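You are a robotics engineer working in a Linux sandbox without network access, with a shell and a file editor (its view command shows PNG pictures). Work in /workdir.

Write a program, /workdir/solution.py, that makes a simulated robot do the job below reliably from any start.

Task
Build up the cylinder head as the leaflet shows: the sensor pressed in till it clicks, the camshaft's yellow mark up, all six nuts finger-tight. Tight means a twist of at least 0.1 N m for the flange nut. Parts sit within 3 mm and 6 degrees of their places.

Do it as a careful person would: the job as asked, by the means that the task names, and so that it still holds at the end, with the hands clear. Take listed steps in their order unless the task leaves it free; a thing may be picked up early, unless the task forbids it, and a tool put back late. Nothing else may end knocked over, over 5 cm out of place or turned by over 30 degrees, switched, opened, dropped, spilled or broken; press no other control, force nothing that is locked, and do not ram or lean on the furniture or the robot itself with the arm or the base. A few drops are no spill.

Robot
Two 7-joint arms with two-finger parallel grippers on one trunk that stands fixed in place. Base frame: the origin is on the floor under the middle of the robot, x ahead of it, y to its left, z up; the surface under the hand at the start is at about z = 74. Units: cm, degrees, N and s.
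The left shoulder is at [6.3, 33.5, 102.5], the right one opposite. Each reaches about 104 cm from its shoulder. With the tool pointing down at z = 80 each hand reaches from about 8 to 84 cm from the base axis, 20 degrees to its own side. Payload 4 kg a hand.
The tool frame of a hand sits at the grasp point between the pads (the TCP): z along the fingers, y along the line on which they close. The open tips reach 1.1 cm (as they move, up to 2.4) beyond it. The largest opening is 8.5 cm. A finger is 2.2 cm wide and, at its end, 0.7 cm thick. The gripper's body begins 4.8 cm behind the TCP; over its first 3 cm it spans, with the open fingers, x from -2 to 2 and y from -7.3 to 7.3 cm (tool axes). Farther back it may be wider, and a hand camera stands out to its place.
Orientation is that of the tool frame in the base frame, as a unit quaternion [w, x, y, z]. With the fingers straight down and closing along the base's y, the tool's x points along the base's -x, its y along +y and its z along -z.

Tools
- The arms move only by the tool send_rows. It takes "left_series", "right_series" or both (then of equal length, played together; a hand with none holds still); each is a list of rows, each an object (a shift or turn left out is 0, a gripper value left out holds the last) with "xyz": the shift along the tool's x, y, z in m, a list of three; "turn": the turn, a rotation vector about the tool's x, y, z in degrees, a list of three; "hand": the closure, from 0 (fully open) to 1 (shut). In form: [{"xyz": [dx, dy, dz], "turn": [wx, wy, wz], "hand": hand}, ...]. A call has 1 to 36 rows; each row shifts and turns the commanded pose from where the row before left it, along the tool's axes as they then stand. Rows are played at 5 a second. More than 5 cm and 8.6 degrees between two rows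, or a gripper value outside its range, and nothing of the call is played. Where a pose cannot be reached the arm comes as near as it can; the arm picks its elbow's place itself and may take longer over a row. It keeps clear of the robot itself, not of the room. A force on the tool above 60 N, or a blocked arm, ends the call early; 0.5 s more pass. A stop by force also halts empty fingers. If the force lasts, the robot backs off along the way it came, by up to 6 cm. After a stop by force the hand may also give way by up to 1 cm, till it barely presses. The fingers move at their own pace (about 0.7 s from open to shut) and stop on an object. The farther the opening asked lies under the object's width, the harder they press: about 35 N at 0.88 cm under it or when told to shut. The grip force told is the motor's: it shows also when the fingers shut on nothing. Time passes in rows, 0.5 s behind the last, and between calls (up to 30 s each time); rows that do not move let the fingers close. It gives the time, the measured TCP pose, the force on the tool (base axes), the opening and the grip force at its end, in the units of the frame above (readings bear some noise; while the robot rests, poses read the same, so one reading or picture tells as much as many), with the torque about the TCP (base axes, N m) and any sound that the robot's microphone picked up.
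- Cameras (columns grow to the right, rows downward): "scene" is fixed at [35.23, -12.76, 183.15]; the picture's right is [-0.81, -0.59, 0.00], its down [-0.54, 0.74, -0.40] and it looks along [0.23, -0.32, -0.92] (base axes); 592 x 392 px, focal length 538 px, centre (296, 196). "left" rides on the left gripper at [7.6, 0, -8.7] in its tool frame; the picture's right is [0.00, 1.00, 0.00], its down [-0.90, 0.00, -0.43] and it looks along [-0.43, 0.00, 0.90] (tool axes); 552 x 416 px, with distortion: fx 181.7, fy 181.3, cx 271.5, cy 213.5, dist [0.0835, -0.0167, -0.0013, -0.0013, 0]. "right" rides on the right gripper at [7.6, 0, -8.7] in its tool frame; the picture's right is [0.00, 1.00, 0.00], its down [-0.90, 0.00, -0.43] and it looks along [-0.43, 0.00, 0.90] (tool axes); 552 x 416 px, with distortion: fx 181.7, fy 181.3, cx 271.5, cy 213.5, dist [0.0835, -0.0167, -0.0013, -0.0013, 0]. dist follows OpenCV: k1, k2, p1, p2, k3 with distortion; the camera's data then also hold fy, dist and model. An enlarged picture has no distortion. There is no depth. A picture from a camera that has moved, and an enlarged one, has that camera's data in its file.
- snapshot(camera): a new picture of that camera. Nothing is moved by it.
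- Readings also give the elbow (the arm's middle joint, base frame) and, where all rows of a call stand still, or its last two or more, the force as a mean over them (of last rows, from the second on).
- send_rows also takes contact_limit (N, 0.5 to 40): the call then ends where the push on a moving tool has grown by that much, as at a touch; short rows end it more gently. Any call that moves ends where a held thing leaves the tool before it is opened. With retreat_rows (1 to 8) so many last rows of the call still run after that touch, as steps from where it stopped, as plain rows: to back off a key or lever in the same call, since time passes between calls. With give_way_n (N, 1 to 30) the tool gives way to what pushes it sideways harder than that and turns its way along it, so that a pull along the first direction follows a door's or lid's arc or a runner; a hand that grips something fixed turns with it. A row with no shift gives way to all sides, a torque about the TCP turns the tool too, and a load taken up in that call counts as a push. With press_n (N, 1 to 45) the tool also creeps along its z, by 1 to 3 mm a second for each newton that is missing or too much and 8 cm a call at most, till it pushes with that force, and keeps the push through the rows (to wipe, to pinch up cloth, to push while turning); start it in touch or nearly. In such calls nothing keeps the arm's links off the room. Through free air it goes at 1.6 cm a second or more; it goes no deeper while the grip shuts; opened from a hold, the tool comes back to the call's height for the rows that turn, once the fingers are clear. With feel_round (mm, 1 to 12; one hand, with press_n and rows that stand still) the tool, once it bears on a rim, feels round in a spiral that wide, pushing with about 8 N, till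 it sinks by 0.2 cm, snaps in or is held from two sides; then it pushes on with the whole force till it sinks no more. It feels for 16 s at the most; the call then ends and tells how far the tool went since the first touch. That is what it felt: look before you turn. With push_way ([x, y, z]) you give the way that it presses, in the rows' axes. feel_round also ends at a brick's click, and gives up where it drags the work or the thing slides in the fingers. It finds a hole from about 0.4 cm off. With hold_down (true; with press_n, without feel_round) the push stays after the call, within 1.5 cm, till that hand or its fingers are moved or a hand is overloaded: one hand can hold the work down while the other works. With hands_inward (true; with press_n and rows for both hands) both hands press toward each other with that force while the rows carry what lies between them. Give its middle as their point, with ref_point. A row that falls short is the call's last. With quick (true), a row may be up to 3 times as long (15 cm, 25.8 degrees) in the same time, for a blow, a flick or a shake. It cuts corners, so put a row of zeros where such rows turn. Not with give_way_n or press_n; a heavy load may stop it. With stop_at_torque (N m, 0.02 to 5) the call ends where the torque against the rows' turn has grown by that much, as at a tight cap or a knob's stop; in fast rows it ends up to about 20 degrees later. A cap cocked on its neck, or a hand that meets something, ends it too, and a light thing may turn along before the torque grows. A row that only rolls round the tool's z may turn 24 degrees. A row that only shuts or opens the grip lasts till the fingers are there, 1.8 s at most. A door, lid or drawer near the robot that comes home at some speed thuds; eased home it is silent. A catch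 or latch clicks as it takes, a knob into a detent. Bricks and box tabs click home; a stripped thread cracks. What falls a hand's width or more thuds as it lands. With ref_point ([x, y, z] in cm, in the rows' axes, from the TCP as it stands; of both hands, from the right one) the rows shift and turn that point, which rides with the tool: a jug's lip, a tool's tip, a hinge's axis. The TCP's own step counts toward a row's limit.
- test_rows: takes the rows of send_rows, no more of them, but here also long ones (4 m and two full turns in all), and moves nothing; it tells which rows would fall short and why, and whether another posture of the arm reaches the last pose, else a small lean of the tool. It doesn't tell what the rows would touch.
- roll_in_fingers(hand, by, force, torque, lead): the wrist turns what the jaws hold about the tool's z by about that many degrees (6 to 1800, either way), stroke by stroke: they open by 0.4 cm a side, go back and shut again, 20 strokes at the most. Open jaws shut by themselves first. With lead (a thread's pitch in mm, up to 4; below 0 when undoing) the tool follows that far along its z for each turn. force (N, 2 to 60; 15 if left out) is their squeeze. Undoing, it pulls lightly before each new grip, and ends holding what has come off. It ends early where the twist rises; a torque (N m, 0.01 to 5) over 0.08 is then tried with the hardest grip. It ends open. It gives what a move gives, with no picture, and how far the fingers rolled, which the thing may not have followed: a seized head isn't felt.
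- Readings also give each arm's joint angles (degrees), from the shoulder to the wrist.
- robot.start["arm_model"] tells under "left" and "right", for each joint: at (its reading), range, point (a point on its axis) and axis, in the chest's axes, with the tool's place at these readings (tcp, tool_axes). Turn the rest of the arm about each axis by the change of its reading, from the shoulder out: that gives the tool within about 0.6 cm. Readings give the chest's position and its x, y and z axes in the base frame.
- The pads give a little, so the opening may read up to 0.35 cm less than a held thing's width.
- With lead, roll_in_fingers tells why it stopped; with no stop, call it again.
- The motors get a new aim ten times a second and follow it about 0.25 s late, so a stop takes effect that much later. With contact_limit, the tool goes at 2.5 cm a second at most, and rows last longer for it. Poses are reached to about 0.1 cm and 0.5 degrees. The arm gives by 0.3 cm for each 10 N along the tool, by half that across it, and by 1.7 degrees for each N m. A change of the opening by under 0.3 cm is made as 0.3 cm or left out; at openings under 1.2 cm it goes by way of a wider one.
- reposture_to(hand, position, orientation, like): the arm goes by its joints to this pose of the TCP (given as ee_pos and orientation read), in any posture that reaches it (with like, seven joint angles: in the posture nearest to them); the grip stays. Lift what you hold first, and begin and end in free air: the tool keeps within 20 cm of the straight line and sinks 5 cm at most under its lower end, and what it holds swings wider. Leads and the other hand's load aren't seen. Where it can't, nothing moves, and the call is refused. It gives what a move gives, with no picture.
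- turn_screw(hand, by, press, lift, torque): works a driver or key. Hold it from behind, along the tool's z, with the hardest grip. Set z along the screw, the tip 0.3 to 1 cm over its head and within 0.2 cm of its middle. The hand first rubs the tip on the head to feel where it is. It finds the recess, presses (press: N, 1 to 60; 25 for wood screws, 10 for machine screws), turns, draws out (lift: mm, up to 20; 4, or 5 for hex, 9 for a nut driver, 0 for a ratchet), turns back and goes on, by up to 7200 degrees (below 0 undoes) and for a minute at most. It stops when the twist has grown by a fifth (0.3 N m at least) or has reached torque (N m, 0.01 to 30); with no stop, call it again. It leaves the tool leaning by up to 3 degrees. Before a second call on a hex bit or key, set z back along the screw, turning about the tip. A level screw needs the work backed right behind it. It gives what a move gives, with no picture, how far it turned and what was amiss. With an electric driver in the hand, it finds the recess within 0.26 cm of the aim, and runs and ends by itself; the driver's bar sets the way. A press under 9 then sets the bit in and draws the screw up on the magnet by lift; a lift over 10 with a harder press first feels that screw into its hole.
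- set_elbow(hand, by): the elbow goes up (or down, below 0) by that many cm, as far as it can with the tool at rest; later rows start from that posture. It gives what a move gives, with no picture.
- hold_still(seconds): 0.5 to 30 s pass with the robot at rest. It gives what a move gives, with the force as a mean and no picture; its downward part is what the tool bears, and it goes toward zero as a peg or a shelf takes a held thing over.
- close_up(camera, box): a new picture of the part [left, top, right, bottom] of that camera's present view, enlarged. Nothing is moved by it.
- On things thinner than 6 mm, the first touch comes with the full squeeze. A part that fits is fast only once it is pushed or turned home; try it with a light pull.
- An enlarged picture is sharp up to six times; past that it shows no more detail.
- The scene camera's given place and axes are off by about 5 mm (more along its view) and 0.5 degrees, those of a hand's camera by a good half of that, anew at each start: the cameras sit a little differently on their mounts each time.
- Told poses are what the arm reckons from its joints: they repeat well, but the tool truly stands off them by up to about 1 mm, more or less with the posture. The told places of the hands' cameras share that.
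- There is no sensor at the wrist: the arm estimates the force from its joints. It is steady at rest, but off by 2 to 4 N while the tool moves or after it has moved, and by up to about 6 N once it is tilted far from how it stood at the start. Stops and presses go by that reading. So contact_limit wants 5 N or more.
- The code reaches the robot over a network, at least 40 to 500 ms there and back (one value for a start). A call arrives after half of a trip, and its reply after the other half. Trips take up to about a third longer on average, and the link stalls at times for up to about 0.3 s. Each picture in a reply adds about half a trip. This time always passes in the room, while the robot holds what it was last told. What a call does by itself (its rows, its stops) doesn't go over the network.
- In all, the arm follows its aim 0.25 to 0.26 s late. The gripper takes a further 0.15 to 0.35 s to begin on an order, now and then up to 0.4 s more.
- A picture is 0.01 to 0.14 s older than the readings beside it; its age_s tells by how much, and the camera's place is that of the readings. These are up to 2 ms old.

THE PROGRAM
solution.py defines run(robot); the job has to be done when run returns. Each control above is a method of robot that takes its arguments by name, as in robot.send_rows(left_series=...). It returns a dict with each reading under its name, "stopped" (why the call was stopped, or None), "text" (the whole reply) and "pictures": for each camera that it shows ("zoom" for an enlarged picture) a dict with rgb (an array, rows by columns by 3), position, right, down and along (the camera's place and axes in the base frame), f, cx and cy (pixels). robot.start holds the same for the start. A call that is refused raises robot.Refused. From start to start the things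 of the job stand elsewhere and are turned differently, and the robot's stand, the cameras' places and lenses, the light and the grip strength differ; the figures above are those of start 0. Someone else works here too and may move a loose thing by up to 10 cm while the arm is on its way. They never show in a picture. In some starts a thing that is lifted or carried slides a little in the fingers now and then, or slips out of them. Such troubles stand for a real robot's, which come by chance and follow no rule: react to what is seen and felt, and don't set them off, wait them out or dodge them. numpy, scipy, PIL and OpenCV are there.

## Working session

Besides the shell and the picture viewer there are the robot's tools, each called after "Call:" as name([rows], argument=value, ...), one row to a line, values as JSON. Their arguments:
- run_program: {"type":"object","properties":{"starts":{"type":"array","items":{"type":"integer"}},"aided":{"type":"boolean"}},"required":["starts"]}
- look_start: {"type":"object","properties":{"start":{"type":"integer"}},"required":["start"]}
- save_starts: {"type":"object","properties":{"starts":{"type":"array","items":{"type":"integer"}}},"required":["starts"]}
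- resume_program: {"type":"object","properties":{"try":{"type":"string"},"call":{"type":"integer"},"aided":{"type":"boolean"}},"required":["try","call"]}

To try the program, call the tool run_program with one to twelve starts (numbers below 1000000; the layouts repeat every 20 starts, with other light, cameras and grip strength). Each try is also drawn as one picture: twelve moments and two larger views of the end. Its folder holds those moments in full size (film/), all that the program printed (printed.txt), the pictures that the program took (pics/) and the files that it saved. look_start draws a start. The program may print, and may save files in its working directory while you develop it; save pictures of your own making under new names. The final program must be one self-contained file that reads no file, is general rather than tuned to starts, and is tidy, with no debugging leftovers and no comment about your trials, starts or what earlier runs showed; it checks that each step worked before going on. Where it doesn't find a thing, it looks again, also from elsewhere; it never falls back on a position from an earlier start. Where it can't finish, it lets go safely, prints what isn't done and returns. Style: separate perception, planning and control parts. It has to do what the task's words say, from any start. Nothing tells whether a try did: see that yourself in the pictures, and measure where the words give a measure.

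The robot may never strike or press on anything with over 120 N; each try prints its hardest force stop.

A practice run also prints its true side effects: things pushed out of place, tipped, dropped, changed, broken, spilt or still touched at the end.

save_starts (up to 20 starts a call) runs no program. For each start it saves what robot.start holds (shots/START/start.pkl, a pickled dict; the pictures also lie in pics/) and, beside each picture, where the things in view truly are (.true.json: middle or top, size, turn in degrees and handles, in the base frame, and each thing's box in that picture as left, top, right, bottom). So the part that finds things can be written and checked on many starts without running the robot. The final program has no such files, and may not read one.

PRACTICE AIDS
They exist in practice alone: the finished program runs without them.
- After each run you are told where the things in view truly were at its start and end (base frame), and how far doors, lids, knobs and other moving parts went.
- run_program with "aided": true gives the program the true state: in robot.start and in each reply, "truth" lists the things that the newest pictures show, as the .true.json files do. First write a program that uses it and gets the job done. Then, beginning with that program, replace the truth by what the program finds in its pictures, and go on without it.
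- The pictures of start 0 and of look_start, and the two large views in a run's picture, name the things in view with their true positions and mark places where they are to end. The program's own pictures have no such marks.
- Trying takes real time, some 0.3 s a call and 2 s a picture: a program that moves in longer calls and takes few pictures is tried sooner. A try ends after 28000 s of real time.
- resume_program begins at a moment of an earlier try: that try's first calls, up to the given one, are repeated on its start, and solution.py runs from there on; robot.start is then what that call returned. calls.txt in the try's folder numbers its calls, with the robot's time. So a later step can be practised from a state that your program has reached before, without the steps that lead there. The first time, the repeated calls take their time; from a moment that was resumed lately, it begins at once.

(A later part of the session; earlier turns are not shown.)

```bash
cd /workdir && cat src/30_reach.py src/33_holds.py
```

```text
# ======================================================================================
# Planning: what the arms can reach
# ======================================================================================

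class Reach:
    """An arm's posture for a pose of its tool, with the elbow straight above the shoulder's line."""

    MOST_BEND = 114
    SWIVEL = 25                 # how far the elbow may truly stand to either side
    MOST_MOMENT = 342           # kg cm, that the shoulder can lift

    def __init__(self, start, side):
        self.payload = 0.0
        chest = pose_of(np.array(start["chest axes"]).T, start["chest position"])
        model = start["arm_model"][side]
        joints, tcp = carry(chest, model["point"]), carry(chest, model["tcp"])
        self.sign = -np.sign(model["axis"][0][2])
        self.shoulder = np.array([*joints[0, :2], joints[1, 2]])
        self.upper, self.lower, self.tool = (
            np.linalg.norm(a - b) for a, b in ((joints[1], joints[3]), (joints[3], joints[5]), (joints[5], tcp)))
        self.longest = self.upper + self.lower - 0.5

    def laden(self, mass):
        reach = copy(self)
        reach.payload = mass
        return reach

    def wrist(self, poses):
        return poses[..., :3, 3] - self.tool * poses[..., :3, 2]

    def swivel(self, pose, elbow):
        """By what angle the elbow stands aside from its highest place."""
        out = self.wrist(pose) - self.shoulder
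        return angle_between(np.cross(out, Z), np.cross(out, elbow - self.shoulder))

    def off_body(self, points):
        """How far the points are from the upright plane between the two shoulders."""
        return np.hypot(points[..., 0] - self.shoulder[0], np.maximum(np.abs(points[..., 1]) - abs(self.shoulder[1]), 0))

    def posture(self, poses):
        """The wrist's distance (more, where the load is too heavy for it), the forearm's direction,
        the wrist's bend in the arm's plane and at worst, and the twist of the last joint."""
        wrist, fingers_way = self.wrist(poses), poses[..., :3, 2]
        distance = np.linalg.norm(wrist - self.shoulder, axis=-1)
        out = unit(wrist - self.shoulder)
        hinge = unit(np.cross(Z, out))
        along = np.clip((self.upper ** 2 - self.lower ** 2 + distance ** 2) / (2 * distance),
                        -self.upper, self.upper)[..., None]
        elbow = self.shoulder + along * out + np.sqrt(self.upper ** 2 - along ** 2) * np.cross(out, hinge)
        forearm = unit(wrist - elbow)
        below = np.cross(hinge, forearm)
        dip = np.arctan2(np.sum(fingers_way * below, -1), np.sum(fingers_way * forearm, -1))
        raised = np.maximum(np.radians(20) - dip, 0)[..., None]
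        bend_axis = np.cross(np.cos(raised) * forearm - np.sin(raised) * below, fingers_way)
        twist = np.arctan2(-np.sum(bend_axis * poses[..., :3, 0], -1), -np.sum(bend_axis * poses[..., :3, 1], -1))
        sideways = np.tan(np.radians(self.SWIVEL)) * np.linalg.norm(np.cross(forearm, out), axis=-1, keepdims=True) * hinge
        bend = np.maximum(*(angle_between(forearm + side, fingers_way) for side in both(sideways)))
        moment = sum(mass * np.linalg.norm((point - self.shoulder)[..., :2], axis=-1)
                     for mass, point in ((1.98, elbow), (1.99, wrist), (1 + self.payload, poses[..., :3, 3])))
        distance = np.maximum(distance, self.longest + (moment - self.MOST_MOMENT) / 3.2)
        return distance, forearm, np.degrees(dip), bend, np.degrees(twist)

    def twist(self, pose):
        return self.posture(pose)[4]

    def strain(self, poses):
        """How awkward each pose is for the arm; infinite where it is out of reach."""
        distance, _, dip, bend, twist = self.posture(poses)
        strain = (np.maximum(distance - self.longest + 2, 0) / 4 + (twist / 170) ** 4
                  + np.maximum(25 - dip, 0) / 30 + np.maximum(bend - self.MOST_BEND + 8, 0) / 16)
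        fine = (distance < self.longest) & (distance > 28) & (dip > 0) & (bend < self.MOST_BEND) & (np.abs(twist) < 148)
        fine &= np.minimum(self.off_body(poses[..., :3, 3]), self.off_body(self.wrist(poses))) > 16
        return np.where(fine, strain, np.inf)

    def leaned_in(self, pose):
        """The pose, leaned about its TCP as little as brings it within reach."""
        for _ in range(40):
            distance, forearm, _, bend, _ = self.posture(pose)
            excess = max(np.degrees((distance - self.longest) / self.tool), (bend - self.MOST_BEND) / 2)
            if excess < 0:
                break
            lean = turn(np.cross(pose[:3, 2], forearm), min(excess + 0.05, 5))
            pose = pose_of(lean[:3, :3] @ pose[:3, :3], pose[:3, 3])
        return pose

    def swing(self, start, goal, start_twist, count=32):
        """Poses on the straight line from start to goal that keep the last joint in its range."""
        axis = np.cross(start[:3, 2], goal[:3, 2])
        lean, goal_twist = angle_between(start[:3, 2], goal[:3, 2]), self.twist(goal)
        start_twist += wrapped(self.twist(start) - start_twist)
        poses = []
        for part in np.linspace(0, 1, count + 1):
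            pose = pose_of(turn(axis, lean * part)[:3, :3] @ start[:3, :3],
                           start[:3, 3] + part * (goal[:3, 3] - start[:3, 3]))
            pose = pose @ turn(Z, start_twist + part * (goal_twist - start_twist) - self.twist(pose))
            poses.append(pose)
        return np.array(poses)

    def parking(self):
        side = np.sign(self.shoulder[1])
        return pointing_down(self.shoulder + [14, 28 * side, 9], 63 * side)

    def viewpoint(self, target, height):
        """A pose from which the camera sees the target, from as nearly above as the arm reaches."""
        out = unit((target - self.shoulder) * [1, 1, 0])
        for back in np.arange(0, 80, 2.0):
            lean = 12 + np.degrees(np.arctan2(back, height)) / 2 + min(back, 12)
            tool = pointing_down((0, 0, 0), heading(out)) @ turn(Y, lean)
            pose = moved(tool, target + height * Z - back * out - carry(tool, CAMERA_MOUNT[:3, 3]))
            if np.linalg.norm(self.wrist(pose) - self.shoulder) < self.longest - 1:
                break
        return pose, back


# ======================================================================================
# Planning: holds, and the transfers that bring a part to its seat
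# ======================================================================================

HOVER = 4.0                 # from how high the tool comes straight down
MOST_LEAN, MOST_TILT = 62, 35
GOOD_GAP, LEAST_GAP = 0.2, -0.08    # between the fingers and what lies under them
REGRASP_COST, MOST_COST = 2.0, 12.0
DEPTHS = np.array([0.34, 0.48, 0.65, 0.9, 1.2, 1.6, 2.0, 2.5])
LEANS = np.union1d(np.arange(0, 360, 15), np.add.outer(range(0, 360, 90), (7.5, 82.5)))
HAND = join(PALM, WRIST)
HAND_SKIN = HAND.skin(2.0)
GRIPPER_SKIN = join(HAND, fingers(0), fingers(4), fingers(FULL_OPENING)).skin(2.0)


@dataclass(eq=False)
class Seat:
    """A place for a part. It may be let go as much as `drop` above it."""
    kind: Kind
    pose: np.ndarray
    drop: float = 0.0
    entry: float = 0.0      # how far above the seat the part first meets what guides it
    thing: Thing = None     # the part that sits in it
    fast: bool = False      # whether that part has been pressed or screwed home


@dataclass
class Holds:
    """The ways to hold a kind of part: the tool's poses in its frame, the widths and the costs."""
    tools: np.ndarray
    widths: np.ndarray
    costs: np.ndarray


@dataclass
class Transfer:
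    side: str
    thing: Thing
    seat: Seat
    pick: np.ndarray        # the tool's pose where it takes the part
    goal: np.ndarray        # the part's pose where it is let go
    width: float
    cost: float


@dataclass
class Shove:
    side: str
    thing: Thing
    start: np.ndarray       # the tool's pose beside the part
    push: np.ndarray


@lru_cache
def finger_rooms(opening, wider):
    """Ever more room for the fingers on their way from an opening to a wider one.

    Each step is (points that cover a part of them, the margin beside these, the cost of no more room).
    """
    bodies = [fingers(each) for each in np.minimum(np.linspace(opening, opening + wider, 2 + int(wider)), FULL_OPENING)]
    is_tip = np.arange(12) % 6 < 2
    tips, links = join(*(body.only(is_tip) for body in bodies)), join(bodies[0].only(~is_tip), bodies[-1].only(~is_tip))
    corners, tips, links = np.unique(tips.points, axis=0), tips.skin(0.6), links.skin(1.1)
    return ((corners, 0.1, np.inf), (tips, 0.1, np.inf), (links, 0.3, 4.0), (links, 0.6, 2.5), (tips, 0.3, 0.8),
            (tips, 0.7, 0.25), (np.vstack([corners, links[::2]]), 1.2, 0.0))


def pinch_holds(kind, pinch, lean):
    """The holds on one pair of faces at one lean, as (tool pose in the part's frame, width, cost)."""
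    frame = pinch.frame @ turn(Y, lean)
    grid = np.meshgrid(*(np.linspace(-half, half, 1 + int(half / 0.04)) for half in pinch.half))
    face = carry(turn(Y, -lean), np.c_[grid[0].ravel(), np.zeros(grid[0].size), grid[1].ravel()])[:, ::2]
    skin, middle = carry(inverse(frame), kind.skin), carry(inverse(frame), kind.middle)[::2]
    proud = skin[np.abs(skin[:, 1]) > pinch.width / 2 + 0.05]
    downs = np.array([-(rest @ turn(Z, spin) @ frame)[2, :3] for rest, _ in kind.rests for spin in (0, 180)[:kind.turns]])
    downs = downs[(downs[:, 2] > 0.45) & (np.abs(downs[:, 1]) < 0.01)]
    sparse, tip = skin[::1 + len(skin) // 80], fingertip(pinch.width)
    for slide in np.arange(-2.0, 2.1, 0.5):
        beside = np.abs(face[:, 0] - slide) < PAD_HALF_WIDTH - 0.05
        if beside.sum() < 3:
            continue
        deepest = proud[np.abs(proud[:, 0] - slide) < PAD_HALF_WIDTH + 0.1, 2].min(initial=np.inf) - 0.1
        grazing = ((skin @ downs.T).max(0) - 0.09 - slide * downs[:, 0] - PAD_HALF_WIDTH * np.abs(downs[:, 0])) / downs[:, 2]
        for depth in np.union1d(face[beside, 1].min() + DEPTHS, grazing.round(2)):
            touch = face[beside & (face[:, 1] < depth - 0.05) & (face[:, 1] > depth - PAD_LENGTH)]
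            if depth > deepest or len(touch) < 3:
                continue
            inset = np.minimum(PAD_HALF_WIDTH - np.abs(touch[:, 0] - slide), depth - touch[:, 1]).max()
            spread, lever = np.sqrt(12 * touch.var(0).sum()), np.linalg.norm(touch.mean(0) - middle)
            tool = shift(slide, 0, depth - tip)
            if inset < 0.3 or spread < 0.25 or HAND.contains(carry(inverse(tool), sparse), 0.6).any():
                continue
            yield (frame @ tool, round(pinch.width, 1),
                   0.5 / spread + 0.3 / inset + 0.04 * kind.radius * lever + 0.1 * abs(slide) + 0.1 * pinch.width)


def shaft_holds(width=1.9):
    """The holds on the camshaft. The pads only just fit between two cams, which then keep it from swivelling."""
    for x, depth, lean, spin in product(both(5.25), (0.8, 1.2), (-2.5, 0, 2.5), np.arange(0, 360, 7.5)):
        tool = shift(x) @ turn(X, spin) @ turn(Y, lean) @ shift(z=depth - fingertip(width))
        yield tool, width, 0.3 * abs(x - CAMSHAFT.middle[0]) + 0.8 / depth + 0.6 * abs(lean)


@lru_cache
def holds_on(kind):
    """All holds on a kind of part, in pairs: the second of each has the camera on the other side."""
    found = shaft_holds() if kind is CAMSHAFT else (
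        hold for pinch in kind.pinches for lean in LEANS[LEANS < pinch.sweep] for hold in pinch_holds(kind, pinch, lean))
    pairs = [(tool @ flip, width, cost) for tool, width, cost in found for flip in (UPRIGHT, turn(Z, 180))]
    return Holds(*map(np.array, zip(*pairs)))


def way_in(tools):
    """The direction from which the fingers slide over a part: from above, as far as the pads allow."""
    across = tools[..., :3, 1]
    return unit(Z - across * across[..., 2:])


def raised(poses, offsets):
    poses = poses.copy()
    poses[..., :3, 3] += offsets
    return poses


def cramping(relief, tools, rooms, drop):
    """For each tool pose the cost of the fingers' tight room, and how far it must be raised."""
    costs, rises = np.full(len(tools), np.inf), np.zeros(len(tools))
    tilted, backed = np.abs(tools[:, 2, 1]) > 0.05, raised(tools, 2 * way_in(tools))
    alive, gaps = np.arange(len(tools)), np.full(len(tools), GOOD_GAP)
    for skin, margin, cost in rooms:
        tops, aside = relief.widened(margin), tilted[alive]
        gaps = np.minimum(gaps, tops.clearance(tools[alive], skin))
        gaps[aside] = np.minimum(gaps[aside], tops.clearance(backed[alive[aside]], skin))
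        alive, gaps = alive[gaps + drop > LEAST_GAP], gaps[gaps + drop > LEAST_GAP]
        rise = np.minimum(GOOD_GAP - gaps, drop)
        total = cost + rise + 2 * (GOOD_GAP - gaps - rise) + 30 * np.maximum(0.05 - gaps - rise, 0)
        better = total < costs[alive]
        costs[alive[better]], rises[alive[better]] = total[better], rise[better]
    return costs, rises


class Planner:
    """Chooses how to take a part and where to put it, for the scene as it is now."""

    def __init__(self, scene, reaches, failures):
        self.scene, self.reaches, self.failures = scene, reaches, failures
        self.relief = scene.relief()
        self.accesses = {}

    def rate(self, tools, widths, place):
        """For each arm the costs of tool poses at a place, and the poses, raised as far as they must be."""
        lean = np.degrees(np.arccos(np.clip(-tools[..., 2, 2], -1, 1)))
        tilt = np.degrees(np.arcsin(np.minimum(np.abs(tools[..., 2, 1]), 1)))
        costs = 0.6 * (lean / 45) ** 2 + 0.3 * (tilt / 15) ** 2
        fine = (lean < MOST_LEAN) & (tilt < MOST_TILT)
        strains = np.full((len(self.reaches), *fine.shape), np.inf)
        for strain, reach in zip(strains, self.reaches.values()):
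            strain[fine] = np.max([reach.laden(place.kind.mass).strain(raised(tools[fine], rise * Z)) for rise in (0, 1.5)], 0)
        fine = np.isfinite(strains).any(0)
        drop = getattr(place, "drop", 0.0)
        fine[fine] = self.relief.widened(0.8).clearance(tools[fine], HAND_SKIN) > 0.5 - drop
        near, rises = self.scene.relief_around(place.kind, place.pose), np.zeros(fine.shape)
        for width in np.unique(widths):
            some = fine & (widths == width)
            alike = np.c_[tools[some][:, :3, 2:].reshape(-1, 6), np.abs(tools[some][:, :3, 1])].round(3)
            _, first, index = np.unique(alike, axis=0, return_index=True, return_inverse=True)
            cramp, rise = cramping(near, tools[some][first], finger_rooms(width, place.kind.play), drop)
            costs[some], rises[some] = costs[some] + cramp[index.ravel()], rise[index.ravel()]
        for failed in self.failures:
            costs += 1.5 * ((np.linalg.norm(tools[..., :3, 3] - failed[:3, 3], axis=-1) < 0.8)
                            & (np.einsum("...ij,ij->...", tools[..., :3, :3], failed[:3, :3]) > 2.85))
        return dict(zip(self.reaches, np.where(fine, costs, np.inf) + strains)), raised(tools, rises[..., None] * Z)

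    def ways_at(self, place, holds):
        """For each arm and each hold on a part in a place: the least cost, with the tool's pose."""
        turns = 24 if place.kind is NUT and getattr(place, "entry", 0) else place.kind.turns
        likes = np.array([place.pose @ turn(Z, angle) for angle in np.arange(0, 360, 360 / turns)])
        costs, tools = self.rate(likes[:, None] @ holds.tools, holds.widths, place)
        best = {side: (cost.argmin(0), np.arange(len(holds.costs))) for side, cost in costs.items()}
        return {side: (costs[side][index], tools[index]) for side, index in best.items()}

    def access(self, place):
        if place not in self.accesses:
            self.accesses[place] = self.ways_at(place, holds_on(place.kind))
        return self.accesses[place]

    def transfer(self, thing, seat, usual):
        """The cheapest way to bring the thing into the seat with one hold; `usual` is the arm at hand."""
        holds, options = holds_on(thing.kind), []
        for side in self.reaches:
            (taking, picks), (putting, places) = self.access(thing)[side], self.access(seat)[side]
            total = holds.costs + taking + putting + 0.4 * (side != usual) + 8 * max(GOOD_SUPPORT - thing.support, 0)
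            best = total.argmin()
            goal = places[best] @ inverse(picks[best]) @ thing.pose
            options.append(Transfer(side, thing, seat, picks[best], goal, holds.widths[best], total[best]))
        return min(options, key=lambda option: option.cost)

    def free_spots(self, kind, count=6):
        """Flat and roomy places, near the head and the robot, where a part may be set down."""
        heights = self.relief.heights
        points = self.relief.points(np.indices(heights.shape)[::-1].reshape(2, -1).T).reshape(*heights.shape, 3)
        points[..., 2] = heights
        flat = cv2.morphologyEx(heights, cv2.MORPH_GRADIENT, disc(1)) < 0.05
        flat &= (heights < self.scene.level + 1) & (self.scene.inland(points) > 1)
        room = cv2.distanceTransform(np.uint8(flat), cv2.DIST_L2, 5) * self.relief.cell - kind.radius
        far = np.min([np.linalg.norm((points - reach.shoulder)[..., :2], axis=-1) for reach in self.reaches.values()], 0)
        merit = (np.minimum(room, 4) - 0.2 * np.maximum(far - 62, 0)
                 - 0.05 * np.linalg.norm(points - self.scene.head.middle, axis=-1))
        merit[room < 0.6] = -np.inf
        for _ in range(count):
            best = np.unravel_index(merit.argmax(), merit.shape)
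            if np.isfinite(merit[best]):
                yield points[best]
                merit[np.linalg.norm(points - points[best], axis=-1) < 10] = -np.inf

    def stops(self, kind, rests):
        """Places where a part may be set down, to be taken anew."""
        if kind is CAMSHAFT:
            saddles = [Seat(kind, self.scene.head.pose @ shift(z=CAM_AXIS) @ turn(X, roll), entry=4.5)
                       for roll in (-30, -22.5, -15, -7.5, 7.5, 15, 22.5, 30)]
            return saddles + [Seat(kind, rest.pose @ shift(z=REST_AXIS) @ turn(Z, yaw) @ turn(X, roll), entry=2.0)
                              for rest in self.scene.fixtures if rest.kind is REST
                              for yaw in (0, 180) for roll in range(0, 360, 15)]
        return [Seat(kind, kind.laid(rest, yaw, spot), 0.6 * (kind.turns < ANY_TURN)) for spot in self.free_spots(kind)
                for rest, like in rests for yaw in range(0, 360 // like, 30)]

    def onward_costs(self, seats, stops):
        """For each stop, the cost of all the transfers that lead from there to a seat."""
        putting, taking = (np.array([[self.access(place)[side][0] for side in self.reaches] for place in places])
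                           for places in ((*seats, *stops), [Thing(stop.kind, stop.pose) for stop in stops]))
        onward = np.r_[np.zeros(len(seats)), np.full(len(stops), np.inf)]
        for _ in range(8):
            rest_of_way = holds_on(seats[0].kind).costs + (putting + onward[:, None, None]).min(0)
            onward[len(seats):] = REGRASP_COST + (taking + rest_of_way).min((1, 2))
        return onward[len(seats):]

    def next_transfer(self, things, seats, usual):
        """The transfer that best begins to bring one of the things into one of the seats, or None."""
        if not things:
            return None
        kind = seats[0].kind
        best = min((self.transfer(thing, seat, usual) for thing in things for seat in seats), key=lambda way: way.cost)
        for rests, good_enough in ((kind.rests[:1], 5.5), (kind.rests, 9.0)):
            if best.cost < good_enough:
                break
            stops = self.stops(kind, rests)
            for stop, onward in zip(stops, self.onward_costs(seats, stops)):
                for thing in things:
                    way = self.transfer(thing, stop, usual)
                    way.cost += onward
                    best = min(best, way, key=lambda way: way.cost)
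        return best if np.isfinite(best.cost) else None

    def shove(self, thing):
        """How to push a part that cannot be taken to where it can; None if there is no way."""
        kind, skin, holds = thing.kind, thing.skin, holds_on(thing.kind)
        near, options = self.scene.relief_around(kind, thing.pose), [(np.inf, None)]
        tools = np.array([turn(Z, bearing) @ turn(Y, 180 - lean) @ turn(Z, roll) @ shift(z=-fingertip(0))
                          for lean in (0, 6, 12, 20, 30) for bearing in range(0, 360, 20 if lean else 360) for roll in range(0, 360, 20)])
        tips = finger_rooms(0.0, 0.0)[1][0] @ tools[:, :3, :3].transpose(0, 2, 1) + tools[:, None, :3, 3]
        lifts = skin[:, 2].min() + 0.3 - tips[..., 2].min(1)
        low = tips[..., 2] + lifts[:, None] < skin[:, 2].max() + 0.2
        for way, length in product(lifted(polygon(18, 1.0), 0, 2), (2.5, 5.0, 9.0)):
            steps = np.outer(np.linspace(0, 1, 2 + int(length)), length * way)
            landing = Thing(kind, moved(thing.pose, steps[-1]))
            gaps = near.clearance(raised(np.array([thing.pose] * len(steps)), steps), kind.skin)
            if gaps.min() < -0.15 or self.scene.inland(landing.middle) < 3:
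                continue
            landing.pose = moved(landing.pose, -gaps[-1] * Z)
            taking = min((holds.costs + costs).min() for costs, _ in self.access(landing).values())
            if taking + 0.2 * length < min(cost for cost, _ in options):
                offsets = skin - thing.middle
                behind = (np.where(low, tips @ way, -np.inf).max(1) + 0.4
                          - (offsets @ way)[np.abs(offsets @ np.cross(Z, way)) < 1.8].min())
                starts = raised(tools, thing.middle * [1, 1, 0] + np.outer(lifts, Z) - np.outer(behind, way))
                along = np.array([raised(starts, step) for step in (*steps[::2], steps[-1] + 0.4 * way)])
                for side, costs in self.rate(along, 0.0, thing)[0].items():
                    options.append((costs.max(0).min() + taking + 0.2 * length,
                                    Shove(side, thing, starts[costs.max(0).argmin()], (length + 0.4) * way)))
        return min(options, key=lambda option: option[0])[1]

    def resting_place(self, side, load, width, seats):
        """The best seat, or else the best stop, for a part that is held as it is: (seat, goal), or None."""
        held, best = Holds(inverse(load.pose)[None], np.array([round(width, 1)]), np.zeros(1)), (np.inf, None)
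        for handicap, rests in ((0, None), (3, load.kind.rests[:1]), (6, load.kind.rests)):
            if best[0] > handicap:
                for place in self.stops(load.kind, rests) if rests else seats:
                    (cost,), (tool,) = self.ways_at(place, held)[side]
                    best = min(best, (cost + handicap, (place, tool @ load.pose)), key=lambda way: way[0])
        return best[1]

    def upright_tool(self, thing, depth, width, yaws):
        """The arm and the tool's pose that best bring the fingertips, straight from above, so far up the thing."""
        point, options = carry(thing.pose, depth * Z), []
        for side, reach in self.reaches.items():
            tools = np.array([reach.leaned_in(pointing_down(point + (fingertip(width) + HOVER) * Z, yaw)) for yaw in yaws])
            tools[:, :3, 3] = point - fingertip(width) * tools[:, :3, 2]
            costs = self.rate(tools, width, thing)[0][side] + angle_between(tools[:, :3, 2], -Z)
            options.append((costs.min(), side, tools[costs.argmin()]))
        cost, side, tool = min(options, key=lambda option: option[0])
        return (side, tool) if np.isfinite(cost) else None

    def widest_opening(self, transfer):
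        """How far the fingers may stand open as they come down on the part."""
        kind = transfer.thing.kind
        near = self.scene.relief_around(kind, transfer.thing.pose)
        for play in (kind.play + 1.3, kind.play + 0.6):
            if cramping(near, transfer.pick[None], finger_rooms(transfer.width, play), 0)[0][0] < 1.5:
                return min(transfer.width + play, FULL_OPENING)
        return transfer.width + kind.play
```

```bash
cd /workdir && cat src/35_routes.py src/40_arm.py
```

```text
# ======================================================================================
# Planning: the ways between poses, and where to look from
# ======================================================================================

def arched(heights):
    """The lowest arch over the heights: it rises and falls but once, without dents."""
    index = np.arange(len(heights))
    first, last, here = index[:, None, None], index[:, None], index
    share = (here - first) / np.maximum(last - first, 1)
    chords = heights[first] * (1 - share) + heights[last] * share
    return np.where((first <= here) & (here <= last), chords, 0).max((0, 1))


def route(reach, relief, skin, start, goal, twist):
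    """Three legs from start to goal: straight up, across above the tops, and straight down."""
    line = reach.swing(start, goal, twist)
    rises = np.zeros(len(line))
    for _ in range(4):
        poses = np.array([reach.leaned_in(pose) for pose in raised(line, rises[:, None] * Z)])
        lack = 2.0 - relief.widened(1.6).clearance(poses, skin)
        if lack.max() < 0.3:
            break
        rises = arched(rises + np.maximum(lack, 0))
    return [start, poses[0]], poses, [poses[-1], reach.leaned_in(goal)]


def paced(poses, stride=4.7, sweep=8.2):
    """Poses along the same way, a row apart, with a gentle start and end."""
    steps = np.array([step_between(a, b) for a, b in zip(poses, poses[1:])])
    lengths = np.maximum(np.linalg.norm(steps[:, :3], axis=1) / stride,
                         np.linalg.norm(steps[:, 3:], axis=1) / sweep) + 1e-9
    marks = np.r_[0, np.cumsum(lengths)]
    speeds = np.ones(int(np.ceil(marks[-1] + 1)) if marks[-1] > 0.5 else 1)
    speeds[[0, -1]] = 0.5
    result = []
    for mark in np.cumsum(speeds) / speeds.sum() * marks[-1]:
        index = min(np.searchsorted(marks, mark, "right") - 1, len(steps) - 1)
        result.append(poses[index] @ nudge(steps[index] * (mark - marks[index]) / lengths[index]))
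    return result


def lookout(reach, scene, thing, near, shunned=()):
    """The tool's pose, not far from `near`, from which the camera best sees the thing; or None."""
    target, nearest = thing.middle, 17 + 1.1 * thing.kind.radius
    slopes = [(0, 0), *((slant, yaw) for slant in (18, 30, 48) for yaw in range(0, 360, 30))]
    sights = np.array([turn(Z, yaw) @ turn(Y, 180 - slant) for slant, yaw in slopes])
    points = thing.skin[np.linspace(0, len(thing.kind.skin) - 1, 30, dtype=int)]
    screen, costs, poses = scene.screen(but=thing), [], []
    for sight, (slant, _) in zip(sights, slopes):
        enter, leave = screen.crossings(points, unit(target - nearest * sight[:3, 2] - points), 0.1)
        hidden = np.mean(np.any((leave > enter) & (enter > 0), 1))
        again = sum(angle_between(sight[:3, 2], target - eye) < 25 for eye in shunned)
        for further in (0, 8, 20):
            for roll in range(0, 360, 30):
                poses.append(moved(sight, target) @ turn(Z, roll) @ shift(z=-nearest - further)
                             @ turn(Y, 15) @ shift(*-CAMERA_MOUNT[:3, 3]))
                costs.append(5 * hidden + ((slant - 26) / 30) ** 2 + further / 12 + 2 * again)
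    poses = np.array(poses)
    costs += reach.strain(poses) + np.linalg.norm(poses[:, :3, 3] - near[:3, 3], axis=1) / 40
    costs += (3 - np.einsum("nij,ij->n", poses[:, :3, :3], near[:3, :3])) / 5
    order = np.argsort(costs)[:min(200, np.isfinite(costs).sum())]
    clear = scene.relief().widened(1.6).clearance(poses[order], GRIPPER_SKIN) > 1.5
    return poses[order[clear][0]] if clear.any() else None


# ======================================================================================
# Control: the arms
# ======================================================================================

TOUCH = 6.0                 # the force that counts as a touch


class Trouble(Exception):
    """A step did not go as planned."""


def closure(opening):
    return float(np.clip(1 - opening / FULL_OPENING, 0, 1))


class Arm:
    """One arm with its gripper and its camera."""

    MOST_ROWS = 36

    def __init__(self, robot, side):
        self.robot, self.side = robot, side
        self.load = None        # the part that it holds, posed in the tool's frame
        self.sounds = []
        self.bare_reach = Reach(robot.start, side)
        self.offset = np.zeros(3)       # how far the tool truly stands off its readings
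        self.note(robot.start)
        self.lens = robot.start["pictures"][side]
        self.told_mount = self.mount = inverse(self.pose) @ camera_pose(self.lens)

    @property
    def reach(self):
        return self.bare_reach.laden(self.load.kind.mass if self.load else 0.0)

    def note(self, reply):
        """Takes over the readings of a reply."""
        self.reply = reply
        w, x, y, z = self.read("orientation")
        self.pose = pose_of(Rotation.from_quat([x, y, z, w]).as_matrix(), self.offset + self.read("ee_pos"))
        self.opening = float(np.clip(self.read("width"), 0, FULL_OPENING))
        self.twist = self.reach.sign * self.read("joint angles")[6]
        self.sounds += [reply["heard"]] if reply.get("heard") else []
        if self.opening < 0.5:
            self.load = None

    def read(self, name):
        return self.reply[f"{self.side}_{name}"]

    def call(self, control, **arguments):
        """Works one of the robot's controls. It tells why that was cut short or refused, or None."""
        try:
            self.note(control(**arguments))
        except self.robot.Refused as refusal:
            return str(refusal)
        return self.reply["stopped"]

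    def send(self, rows, **options):
        return self.call(self.robot.send_rows, **{f"{self.side}_series": rows}, **options)

    def follow(self, poses, opening=None, **options):
        """Takes the tool through the poses, one row for each. It tells why it stopped, or None."""
        steps = [step_between(a, b) for a, b in zip([self.pose, *poses], poses)]
        rows = [{"xyz": (step[:3] / 100).tolist(), "turn": step[3:].tolist()} for step in steps] + [{}]
        if opening is not None:
            rows[0]["hand"] = closure(opening)
        for first in range(0, len(rows), self.MOST_ROWS):
            stop = self.send(rows[first:first + self.MOST_ROWS], **options)
            if stop:
                return stop
        return None

    def move(self, *poses):
        return self.follow(paced([self.pose, *map(self.reach.leaned_in, poses)]))

    def feel(self, *poses, stride=0.5):
        """Moves slowly through the poses until the tool touches something."""
        self.follow(paced([self.pose, *map(self.reach.leaned_in, poses)], stride, 2.0), contact_limit=TOUCH)

    def push_down(self, force, **options):
        """Presses straight down on what the tool touches."""
        self.send([{}] * 8, press_n=force, push_way=(-self.pose[2, :3]).tolist(), **options)

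    def roll(self, by, lead, torque):
        """Turns what lies between the fingers, stroke by stroke. It tells why that stopped, or None."""
        return self.call(self.robot.roll_in_fingers, hand=self.side, by=by, lead=lead, torque=torque)

    def raise_elbow(self):
        """Brings the elbow back up where it has wandered far to one side."""
        if self.reach.swivel(self.pose, self.read("elbow")) > self.reach.SWIVEL + 5:
            self.call(self.robot.set_elbow, hand=self.side, by=25)

    def grip(self, opening):
        self.send([{"hand": closure(opening)}])

    def close_up(self, target, scale):
        """A picture of the target with about so many pixels for each cm, as far as the camera can."""
        lens, size = self.lens, np.array(self.lens["rgb"].shape[1::-1])
        local = carry(inverse(self.pose @ self.mount), target)
        local[2] = max(local[2], 0.5 * np.linalg.norm(local))
        matrix = np.array([[lens["f"], 0, lens["cx"]], [0, lens["fy"], lens["cy"]], [0, 0, 1]])
        pixel = cv2.projectPoints(local[None], np.zeros(3), np.zeros(3), matrix, np.array(lens["dist"]))[0].ravel()
        half = size / 2 / np.clip(scale * local[2] / lens["f"], 1.15, 6)
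        pixel = np.clip(pixel, half, size - half)
        box = [int(value) for value in (*(pixel - half), *(pixel + half))]
        picture = self.robot.close_up(camera=self.side, box=box)["pictures"]["zoom"]
        self.pose = moved(camera_pose(picture) @ inverse(self.told_mount), self.offset)
        return picture

    def view(self, target, scale):
        picture = self.close_up(target, scale)
        return View(picture, self.pose @ self.mount, join(fingers(self.opening), PALM).at(self.pose))

    def correct(self, view, error):
        """Takes into account that the arm's last view shows all things that far off their places."""
        self.offset -= error
        self.pose, view.pose, view.screen = moved(self.pose, -error), moved(view.pose, -error), view.screen.at(shift(*-error))

    def calibrate(self):
        """Finds out how the camera sits on the tool, from the open fingers."""
        if self.mount is self.told_mount:
            mount = true_mount(self.close_up(carry(self.pose, -0.5 * Z), 33), self.told_mount)
            self.mount = self.mount if mount is None else mount
```

```bash
cd /workdir && cat src/50_job.py
```

```text
# ======================================================================================
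# Control: looking round, and handling the parts
# ======================================================================================

NUT_TRAVEL = 0.7            # from where a nut rests on its thread down to the cap
THREAD_LEAD = 1.25          # mm
NUT_TORQUE = 0.2            # N m
PATIENCE = 16               # how many transfers and mishaps may pass before a further seat is filled
SEARCH_PLACES = ((0, 2), (-34, 2), (36, 2), (-17, 14), (17, 14), (-17, -9), (17, -9), (0, 16), (0, -11),
                 (-34, 20), (36, 20), (-52, 0), (54, 0))      # in the head's frame


class Fitter:
    """The two arms at the bench. One of them works while the other is parked."""

    def __init__(self, robot):
        self.robot = robot
        self.arms = {side: Arm(robot, side) for side in ("left", "right")}
        self.arm, self.scene, self.failures = self.arms["right"], None, []

    def planner(self):
        return Planner(self.scene, {side: arm.bare_reach for side, arm in self.arms.items()}, self.failures)

    def travel(self, goal, opening=None):
        """Takes the working arm over all that is known to the goal."""
        arm, load = self.arm, self.arm.load
        pace = (3.0, 5.0) if load and load.kind is CAMSHAFT else ()
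        for _ in range(3):
            arm.raise_elbow()
            if self.scene is None:
                legs = [[arm.reach.leaned_in(pose) for pose in arm.reach.swing(arm.pose, goal, arm.twist)]]
            else:
                skin = np.vstack([GRIPPER_SKIN, *([load.skin[::3]] if load else [])])
                legs = route(arm.reach, self.scene.relief(), skin, arm.pose, goal, arm.twist)
            stop = arm.follow([pose for leg in legs for pose in paced(leg, *pace)], opening)
            if stop or arm.load is not load:
                raise Trouble(stop or f"the {load.kind.name} has slipped out")
            distance, angle = gap_between(arm.pose, legs[-1][-1])
            if distance < 0.6 and angle < 2.5:
                return
        raise Trouble("the arm did not get where it was sent")

    def park(self):
        if gap_between(self.arm.pose, self.arm.reach.parking())[0] > 2:
            self.travel(self.arm.reach.parking(), FULL_OPENING)

    def use(self, side):
        if side != self.arm.side:
            self.park()
            self.arm = self.arms[side]
        return self.arm

    # --- Looking

    def overlook(self, target, height):
        """Brings a camera high over the target."""
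        side = min(self.arms, key=lambda side: self.arms[side].reach.viewpoint(target, height)[1] + (side != self.arm.side))
        self.travel(self.use(side).reach.viewpoint(target, height)[0], FULL_OPENING)
        self.arm.calibrate()

    def first_views(self):
        """Views in which to look for the head."""
        for pictures in (self.robot.snapshot(camera="scene")["pictures"], self.robot.start["pictures"]):
            yield View(pictures["scene"], camera_pose(pictures["scene"]))
        for bearing in (0, -40, 40, -70, 70):
            target = carry(turn(Z, bearing), (62, 0, BENCH_HEIGHT))
            self.overlook(target, 48)
            yield self.arm.view(target, 4)

    def survey(self):
        """Finds the head, first roughly and then from close by."""
        for self.arm in self.arms.values():
            self.park()
            self.arm.calibrate()
        for first in self.first_views():
            rough = find_head(first)
            if rough:
                self.scene, top = scene_from(first, rough), carry(rough.pose, 8 * Z)
                self.overlook(carry(rough.pose, 2 * Y), 38)
                view = self.arm.view(top, 14)
                for leeway in (1.5, 0.7, 0.2):
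                    fit = head_near(view, self.scene, top, leeway)
                    self.scene.head = Thing(HEAD, levelled(fit.pose))
                if fit.support > GOOD_SUPPORT:
                    first.pose = self.scene.head.pose @ inverse(rough.pose) @ first.pose
                    self.scene = scene_from(first, self.scene.head)
                    return
        raise Trouble("the cylinder head is nowhere to be seen")

    def sweep(self, place):
        """Looks over the bench round that place for the large things. It gives close views of all else."""
        scene, place, closer = self.scene, np.r_[place[:2], self.scene.level], []
        self.overlook(place, 36)
        wide = self.arm.view(place, 7)
        scene.note_bench(wide)
        scene.observe(wide, WOODEN_KINDS)
        scene.lay_ground()
        scene.observe(wide, (CAMSHAFT,))
        spots = [patch.mean(0) for patch in scene.unexplained(wide, 0.5) if np.ptp(patch, axis=0).max() < 14]
        spots = [spot for spot in spots if np.linalg.norm(spot - place) < 30]
        while spots:
            group = [spot for spot in spots if np.linalg.norm(spot - spots[0]) < 13]
            view = self.arm.view((np.min(group, 0) + np.max(group, 0)) / 2, 15)
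            closer.append(view)
            spots = [spot for spot in spots[1:] if not view.holds(view.project(spot), 3.5 * view.scale(spot))]
        return wide, closer

    def search(self, seats, *first):
        """Looks over the bench, from ever new places, till it knows of a part for each of the seats."""
        scene, wides, pending = self.scene, [], []
        scene.loose = [thing for thing in scene.loose if thing.support > FAIR_SUPPORT]
        places = [*first, *carry(scene.head.pose, lifted(SEARCH_PLACES, 0, 2))]
        for place in places:
            wide, closer = self.sweep(place)
            wides, pending = wides + [wide], pending + closer
            if len(wides) == len(places) or all(map(scene.one, (CAMSHAFT, *WOODEN_KINDS))):
                while pending:
                    scene.observe(pending.pop(0), SMALL_KINDS)
                if not scene.lacks(seats):
                    break
        return wides

    def look_at(self, thing, near, shunned=()):
        """A close view of the thing, by the working arm if it can have one."""
        for side in sorted(self.arms, key=lambda side: side != self.arm.side):
            pose = lookout(self.arms[side].reach, self.scene, thing, near, shunned)
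            if pose is not None:
                self.use(side)
                self.travel(pose, FULL_OPENING)
                return self.arm.view(thing.middle, min(28, 160 / thing.kind.radius))
        raise Trouble(f"there is no view of the {thing.kind.name}")

    # --- Taking and putting

    def choose(self, seats):
        """The next transfer, planned on a fresh look at its part. A part that lies badly is pushed free first."""
        scene, kind, seen, searched = self.scene, seats[0].kind, [], False
        for _ in range(16):
            planner = self.planner()
            fresh, stale = ([thing for thing in scene.loose if thing.kind is kind and (thing in seen) == was_seen]
                            for was_seen in (True, False))
            transfer = planner.next_transfer(fresh, seats, self.arm.side)
            if transfer and transfer.cost < MOST_COST:
                return transfer
            if stale:
                likely = planner.next_transfer(stale, seats, self.arm.side)
                thing, near = (likely.thing, likely.pick) if likely else (stale[0], self.arm.pose)
                place = thing.middle
                self.use(likely.side if likely else self.arm.side)
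                scene.observe(self.look_at(thing, near), SMALL_KINDS if kind in SMALL_KINDS else (kind,), thing)
                seen += [thing for thing in scene.loose if np.linalg.norm(thing.middle - place) < 3]
            elif scene.lacks(seats) and not searched:
                searched = self.search(seats, self.arm.pose[:3, 3])
            elif shove := next(filter(None, map(planner.shove, fresh)), None):
                self.shove(shove)
                seen = []
            elif transfer:
                return transfer
            else:
                break
        raise Trouble(f"there is no way to take the {kind.name}" if fresh else f"no further {kind.name} is to be seen")

    def shove(self, shove):
        """Pushes a part along with the shut fingers."""
        arm = self.use(shove.side)
        self.failures.append(shove.start)
        self.travel(moved(shove.start, HOVER * Z), 0.0)
        arm.feel(shove.start)
        if gap_between(arm.pose, shove.start)[0] < 0.3:
            arm.feel(moved(shove.start, shove.push), stride=0.3)
            shove.thing.pose = moved(shove.thing.pose, (arm.pose - shove.start)[:3, 3] * [1, 1, 0] - 0.4 * unit(shove.push))
            arm.move(moved(arm.pose, -0.3 * unit(shove.push)))
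        arm.move(moved(arm.pose, HOVER * Z))

    def take(self, transfer):
        """Grips the part, after a last look from just above it, and lifts it."""
        arm, thing = self.use(transfer.side), transfer.thing
        hold, back = inverse(transfer.pick) @ thing.pose, way_in(transfer.pick)
        self.failures.append(transfer.pick)
        self.travel(moved(transfer.pick, 2 * back + Z), self.planner().widest_opening(transfer))
        pose = lying_pose(arm.view(carry(transfer.pick, 2 * Z), 35), self.scene, thing)
        if pose is None:
            raise Trouble(f"the {thing.kind.name} is not where it was")
        pick = pose @ inverse(hold)
        arm.feel(moved(pick, 2 * back), moved(pick, 0.6 * back))
        arm.feel(pick)
        if gap_between(arm.pose, pick)[0] > 0.3:
            raise Trouble(f"the fingers met something on their way to the {thing.kind.name}")
        arm.grip(0)
        if not -0.4 < arm.opening - transfer.width < 0.25:
            raise Trouble(f"the fingers did not close on the {thing.kind.name}")
        slide = step_between(arm.pose, pick) * [1, 0, 1, 0, 1, 0]
        arm.load = Thing(thing.kind, nudge(slide) @ hold)
        self.scene.loose.remove(thing)
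        if arm.move(moved(arm.pose, HOVER * Z)) or not arm.load:
            raise Trouble(f"the {thing.kind.name} did not come up")
        self.failures.pop()

    def lower(self, place, goal):
        """Lowers the held part to its goal. It tells whether the part got near enough to be let go."""
        arm, hold = self.arm, self.arm.load.pose

        def height():
            return (arm.pose @ hold)[2, 3] - place.pose[2, 3]

        tool, rise = goal @ inverse(hold), goal[2, 3] - place.pose[2, 3]
        arm.feel(moved(tool, (place.entry + 0.4 - rise) * Z))
        arm.feel(moved(tool, -0.2 * Z * (rise < 0.1)), stride=0.3)
        if height() > place.drop + 0.28 and place.entry and place.kind not in (FOLLOWER, CAMSHAFT):
            arm.push_down(10, feel_round=3)
        return height() < place.drop + 0.28

    def put(self, place, goal, seats):
        """Brings the held part to its goal and lets it go. If it slides in the fingers, it may go elsewhere."""
        arm, scene = self.arm, self.scene
        for _ in range(5):
            above = place.entry + 1.2 - (goal[2, 3] - place.pose[2, 3])
            self.travel(moved(goal, above * Z) @ inverse(arm.load.pose))
            view = arm.view(carry(arm.pose, arm.load.middle), min(45, 170 / place.kind.radius))
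            arm.load, has_slid = held_pose(view, arm.pose, arm.load)
            if not has_slid:
                if place in seats:
                    arm.correct(view, view_error(view, scene, goal[:3, 3], arm.load.body.at(arm.pose)))
                self.failures.append(goal @ inverse(arm.load.pose))
                if self.lower(place, goal):
                    self.failures.pop()
                    break
                if not arm.load or arm.move(moved(arm.pose, 1.5 * Z)) or not arm.load:
                    raise Trouble(f"the {place.kind.name} has slipped out")
            place, goal = self.place_for_load(seats)
        else:
            raise Trouble(f"the {place.kind.name} does not go into its place")
        self.let_go(place.kind.play)
        place.thing = Thing(place.kind, moved(goal, (place.pose[2, 3] - goal[2, 3]) * Z))
        (scene.fitted if place in seats else scene.loose).append(place.thing)
        return place

    def place_for_load(self, seats):
        arm = self.arm
        found = self.planner().resting_place(arm.side, arm.load, arm.opening, seats)
        if found is None:
            raise Trouble(f"there is no place to set the {arm.load.kind.name} down")
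        return found

    def let_go(self, play):
        arm = self.arm
        arm.load = None
        arm.grip(arm.opening + play)
        backed = moved(arm.pose, 2 * way_in(arm.pose))
        arm.move(backed, moved(backed, 2 * Z))

    def back_off(self):
        """Takes the tool up and away from whatever went wrong."""
        arm = self.arm
        arm.send([{}] * 4)
        if arm.load:
            arm.move(moved(arm.pose, HOVER * Z))
        else:
            self.let_go(1.0 if arm.read("gripper_force") > 5 else 0.0)

    # --- Making sure of a fitted part

    def inspect(self, seat):
        """How much too high the part stands in its seat. One that sits askew counts as loose again."""
        thing, eyes = seat.thing, []
        for _ in range(3):
            view = self.look_at(thing, self.arm.pose, eyes)
            self.arm.correct(view, view_error(view, self.scene, thing.middle))
            seen = seated_pose(view, self.scene, thing)
            eyes.append(view.eye)
            off = step_between(thing.pose, seen.pose)
            askew = np.linalg.norm(off[:2]) > 0.22 or np.linalg.norm(off[3:5 if thing.kind.turns > 2 else 6]) > 4
            if seen.support > 0.55 and not askew:
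                thing.pose = thing.pose @ turn(Z, off[5] * (thing.kind is NUT))
                return off[2]
            if seen.support > 0.55 and len(eyes) > 1:
                self.scene.loose.append(seen)
                break
        self.scene.fitted.remove(thing)
        seat.thing = None
        raise Trouble(f"the {thing.kind.name} does not sit in its place")

    def come_down_on(self, thing, height, width, yaws):
        """Brings the fingertips straight down to that height on the thing, or till they touch."""
        found = self.planner().upright_tool(thing, height, width, yaws)
        if found is None:
            raise Trouble(f"the {thing.kind.name} cannot be reached from above")
        arm, tool = self.use(found[0]), found[1]
        self.travel(moved(tool, 2.5 * Z), 2 * width)
        arm.feel(moved(tool, 0.6 * Z))
        arm.feel(tool, stride=0.3)
        return arm

    def press(self, thing):
        """Presses the thing down with the shut fingers, harder and harder. It tells whether it clicked."""
        arm = self.come_down_on(thing, thing.kind.body.points[:, 2].max(), 0.0, range(0, 360, 15))
        arm.sounds.clear()
        for force in (20, 32, 45):
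            if not arm.sounds:
                arm.push_down(force)
        arm.move(moved(arm.pose, HOVER * Z))
        return bool(arm.sounds)

    def screw_down(self, nut, bottom):
        """Turns the nut down to that height with the fingers. It tells whether the twist came to what is asked."""
        arm = self.come_down_on(nut, 0.35, 1.3, heading(nut.pose[:3, 0]) + np.arange(0, 360, 60))
        stop = None
        while not stop and carry(arm.pose, fingertip(1.3) * Z)[2] > bottom + 0.2:
            stop = arm.roll(900, THREAD_LEAD, NUT_TORQUE)
        arm.move(moved(arm.pose, HOVER * Z))
        nut.pose = moved(nut.pose, (bottom - nut.pose[2, 3]) * Z)
        return bool(stop) and "torque" in stop

    def secure(self, seat):
        """Checks a part that has been put in, and presses or screws it home where it has to be."""
        thing, proud = seat.thing, self.inspect(seat)
        for _ in range(3):
            if thing.kind is NUT:
                thing.pose = moved(thing.pose, max(proud, 0) * Z)
                tight = self.screw_down(thing, seat.pose[2, 3] - NUT_TRAVEL)
                proud = self.inspect(seat)
                seat.fast = tight and proud < 0.25
            elif thing.kind is SENSOR:
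                clicked = self.press(thing)
                seat.fast = self.inspect(seat) < (0.3 if clicked else 0.12)
            elif proud < 0.25:
                return
            else:
                self.press(thing)
                proud = self.inspect(seat)
            if seat.fast:
                return
        raise Trouble(f"the {thing.kind.name} does not go home")

    # --- The job

    def build(self, steps):
        """Fills the seats step by step. After a mishap it takes stock and goes on."""
        seats = [seat for step in steps for seat in step]
        for wide in self.search(seats):
            self.scene.note_clutter(wide)
        self.scene.lay_ground()
        doubtful, scene_of_mishap, most_filled, patience = [], None, 0, PATIENCE
        while True:
            empty = next(filter(None, ([seat for seat in step if not seat.thing] for step in steps)), [])
            doubtful = [seat for seat in doubtful if seat.thing]
            filled = sum(bool(seat.thing) for seat in seats)
            if filled > most_filled and not doubtful:
                most_filled, patience = filled, PATIENCE
            try:
                if self.arm.load:
                    self.put(*self.place_for_load([]), [])
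                elif scene_of_mishap is not None:
                    self.search(seats, scene_of_mishap)
                    scene_of_mishap = None
                elif doubtful:
                    self.secure(doubtful[0])
                    doubtful.pop(0)
                elif not empty:
                    return
                elif patience <= 0:
                    raise Trouble(f"the {empty[0].kind.name} gets no nearer to its place")
                else:
                    patience -= 1
                    transfer = self.choose(empty)
                    self.take(transfer)
                    place = self.put(transfer.seat, transfer.goal, empty)
                    if place in empty:
                        doubtful = [place] + [seat for seat in exposed(steps) if len(empty) == 1 and seat is not place]
            except Trouble:
                patience -= 1
                scene_of_mishap, doubtful = self.arm.pose[:3, 3], exposed(steps)
                self.back_off()
                if patience <= 0:
                    raise

    def stand_clear(self):
        """Sets down what is still held, and parks the working arm."""
        for action in (lambda: self.arm.load and self.put(*self.place_for_load([]), []), self.park):
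            try:
                action()
            except Trouble:
                self.back_off()


def exposed(steps):
    """The filled seats whose parts could still be knocked out, and put back."""
    covers = {ADJUSTER: FOLLOWER, FOLLOWER: CAMSHAFT, CAMSHAFT: CAP, CAP: NUT}
    filled = [seat for step in steps for seat in step if seat.thing]
    return [seat for seat in filled if not seat.fast and all(other.kind is not covers.get(seat.kind) for other in filled)]


def scene_from(view, head):
    scene = Scene(head)
    scene.note_bench(view)
    leaflet = find_leaflet(view, head)
    scene.fixtures += [leaflet] if leaflet else []
    scene.lay_ground()
    return scene


def levelled(pose):
    return moved(turn(Z, heading(pose[:3, 0])), (*pose[:2, 3], BENCH_HEIGHT))


def seats_in(head):
    """The seats in the order of the leaflet's steps."""
    def seat(kind, place, drop, entry):
        return Seat(kind, head @ shift(*place), drop, entry)

    return ([seat(ADJUSTER, (x, BORE_Y, 5.0), 1.2, 2.2) for x in VALVE_X],
            [seat(FOLLOWER, (x, 0, 8.2), 0, 0.5) for x in VALVE_X],
            [seat(SENSOR, (*BOSS, BOSS_TOP), 0.7, 1.65)],
            [seat(CAMSHAFT, (0, 0, CAM_AXIS), 0, 4.5)],
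            [seat(CAP, (x, 0, CAM_AXIS), 1.5, 2.95) for x in TOWER_X],
            [seat(NUT, (x, y, 13.8), 0, 0.45) for x in TOWER_X for y in both(STUD_Y)])


def run(robot):
    fitter, steps = Fitter(robot), seats_in(np.eye(4))
    try:
        fitter.survey()
        steps = seats_in(fitter.scene.head.pose)
        fitter.build(steps)
    except Trouble as trouble:
        undone = [seat.kind.name for step in steps for seat in step
                  if not seat.thing or (seat.kind in (SENSOR, NUT) and not seat.fast)]
        print(f"Giving up: {trouble}. Not done:", ", ".join(f"{undone.count(name)} x {name}" for name in dict.fromkeys(undone)))
    fitter.stand_clear()
```

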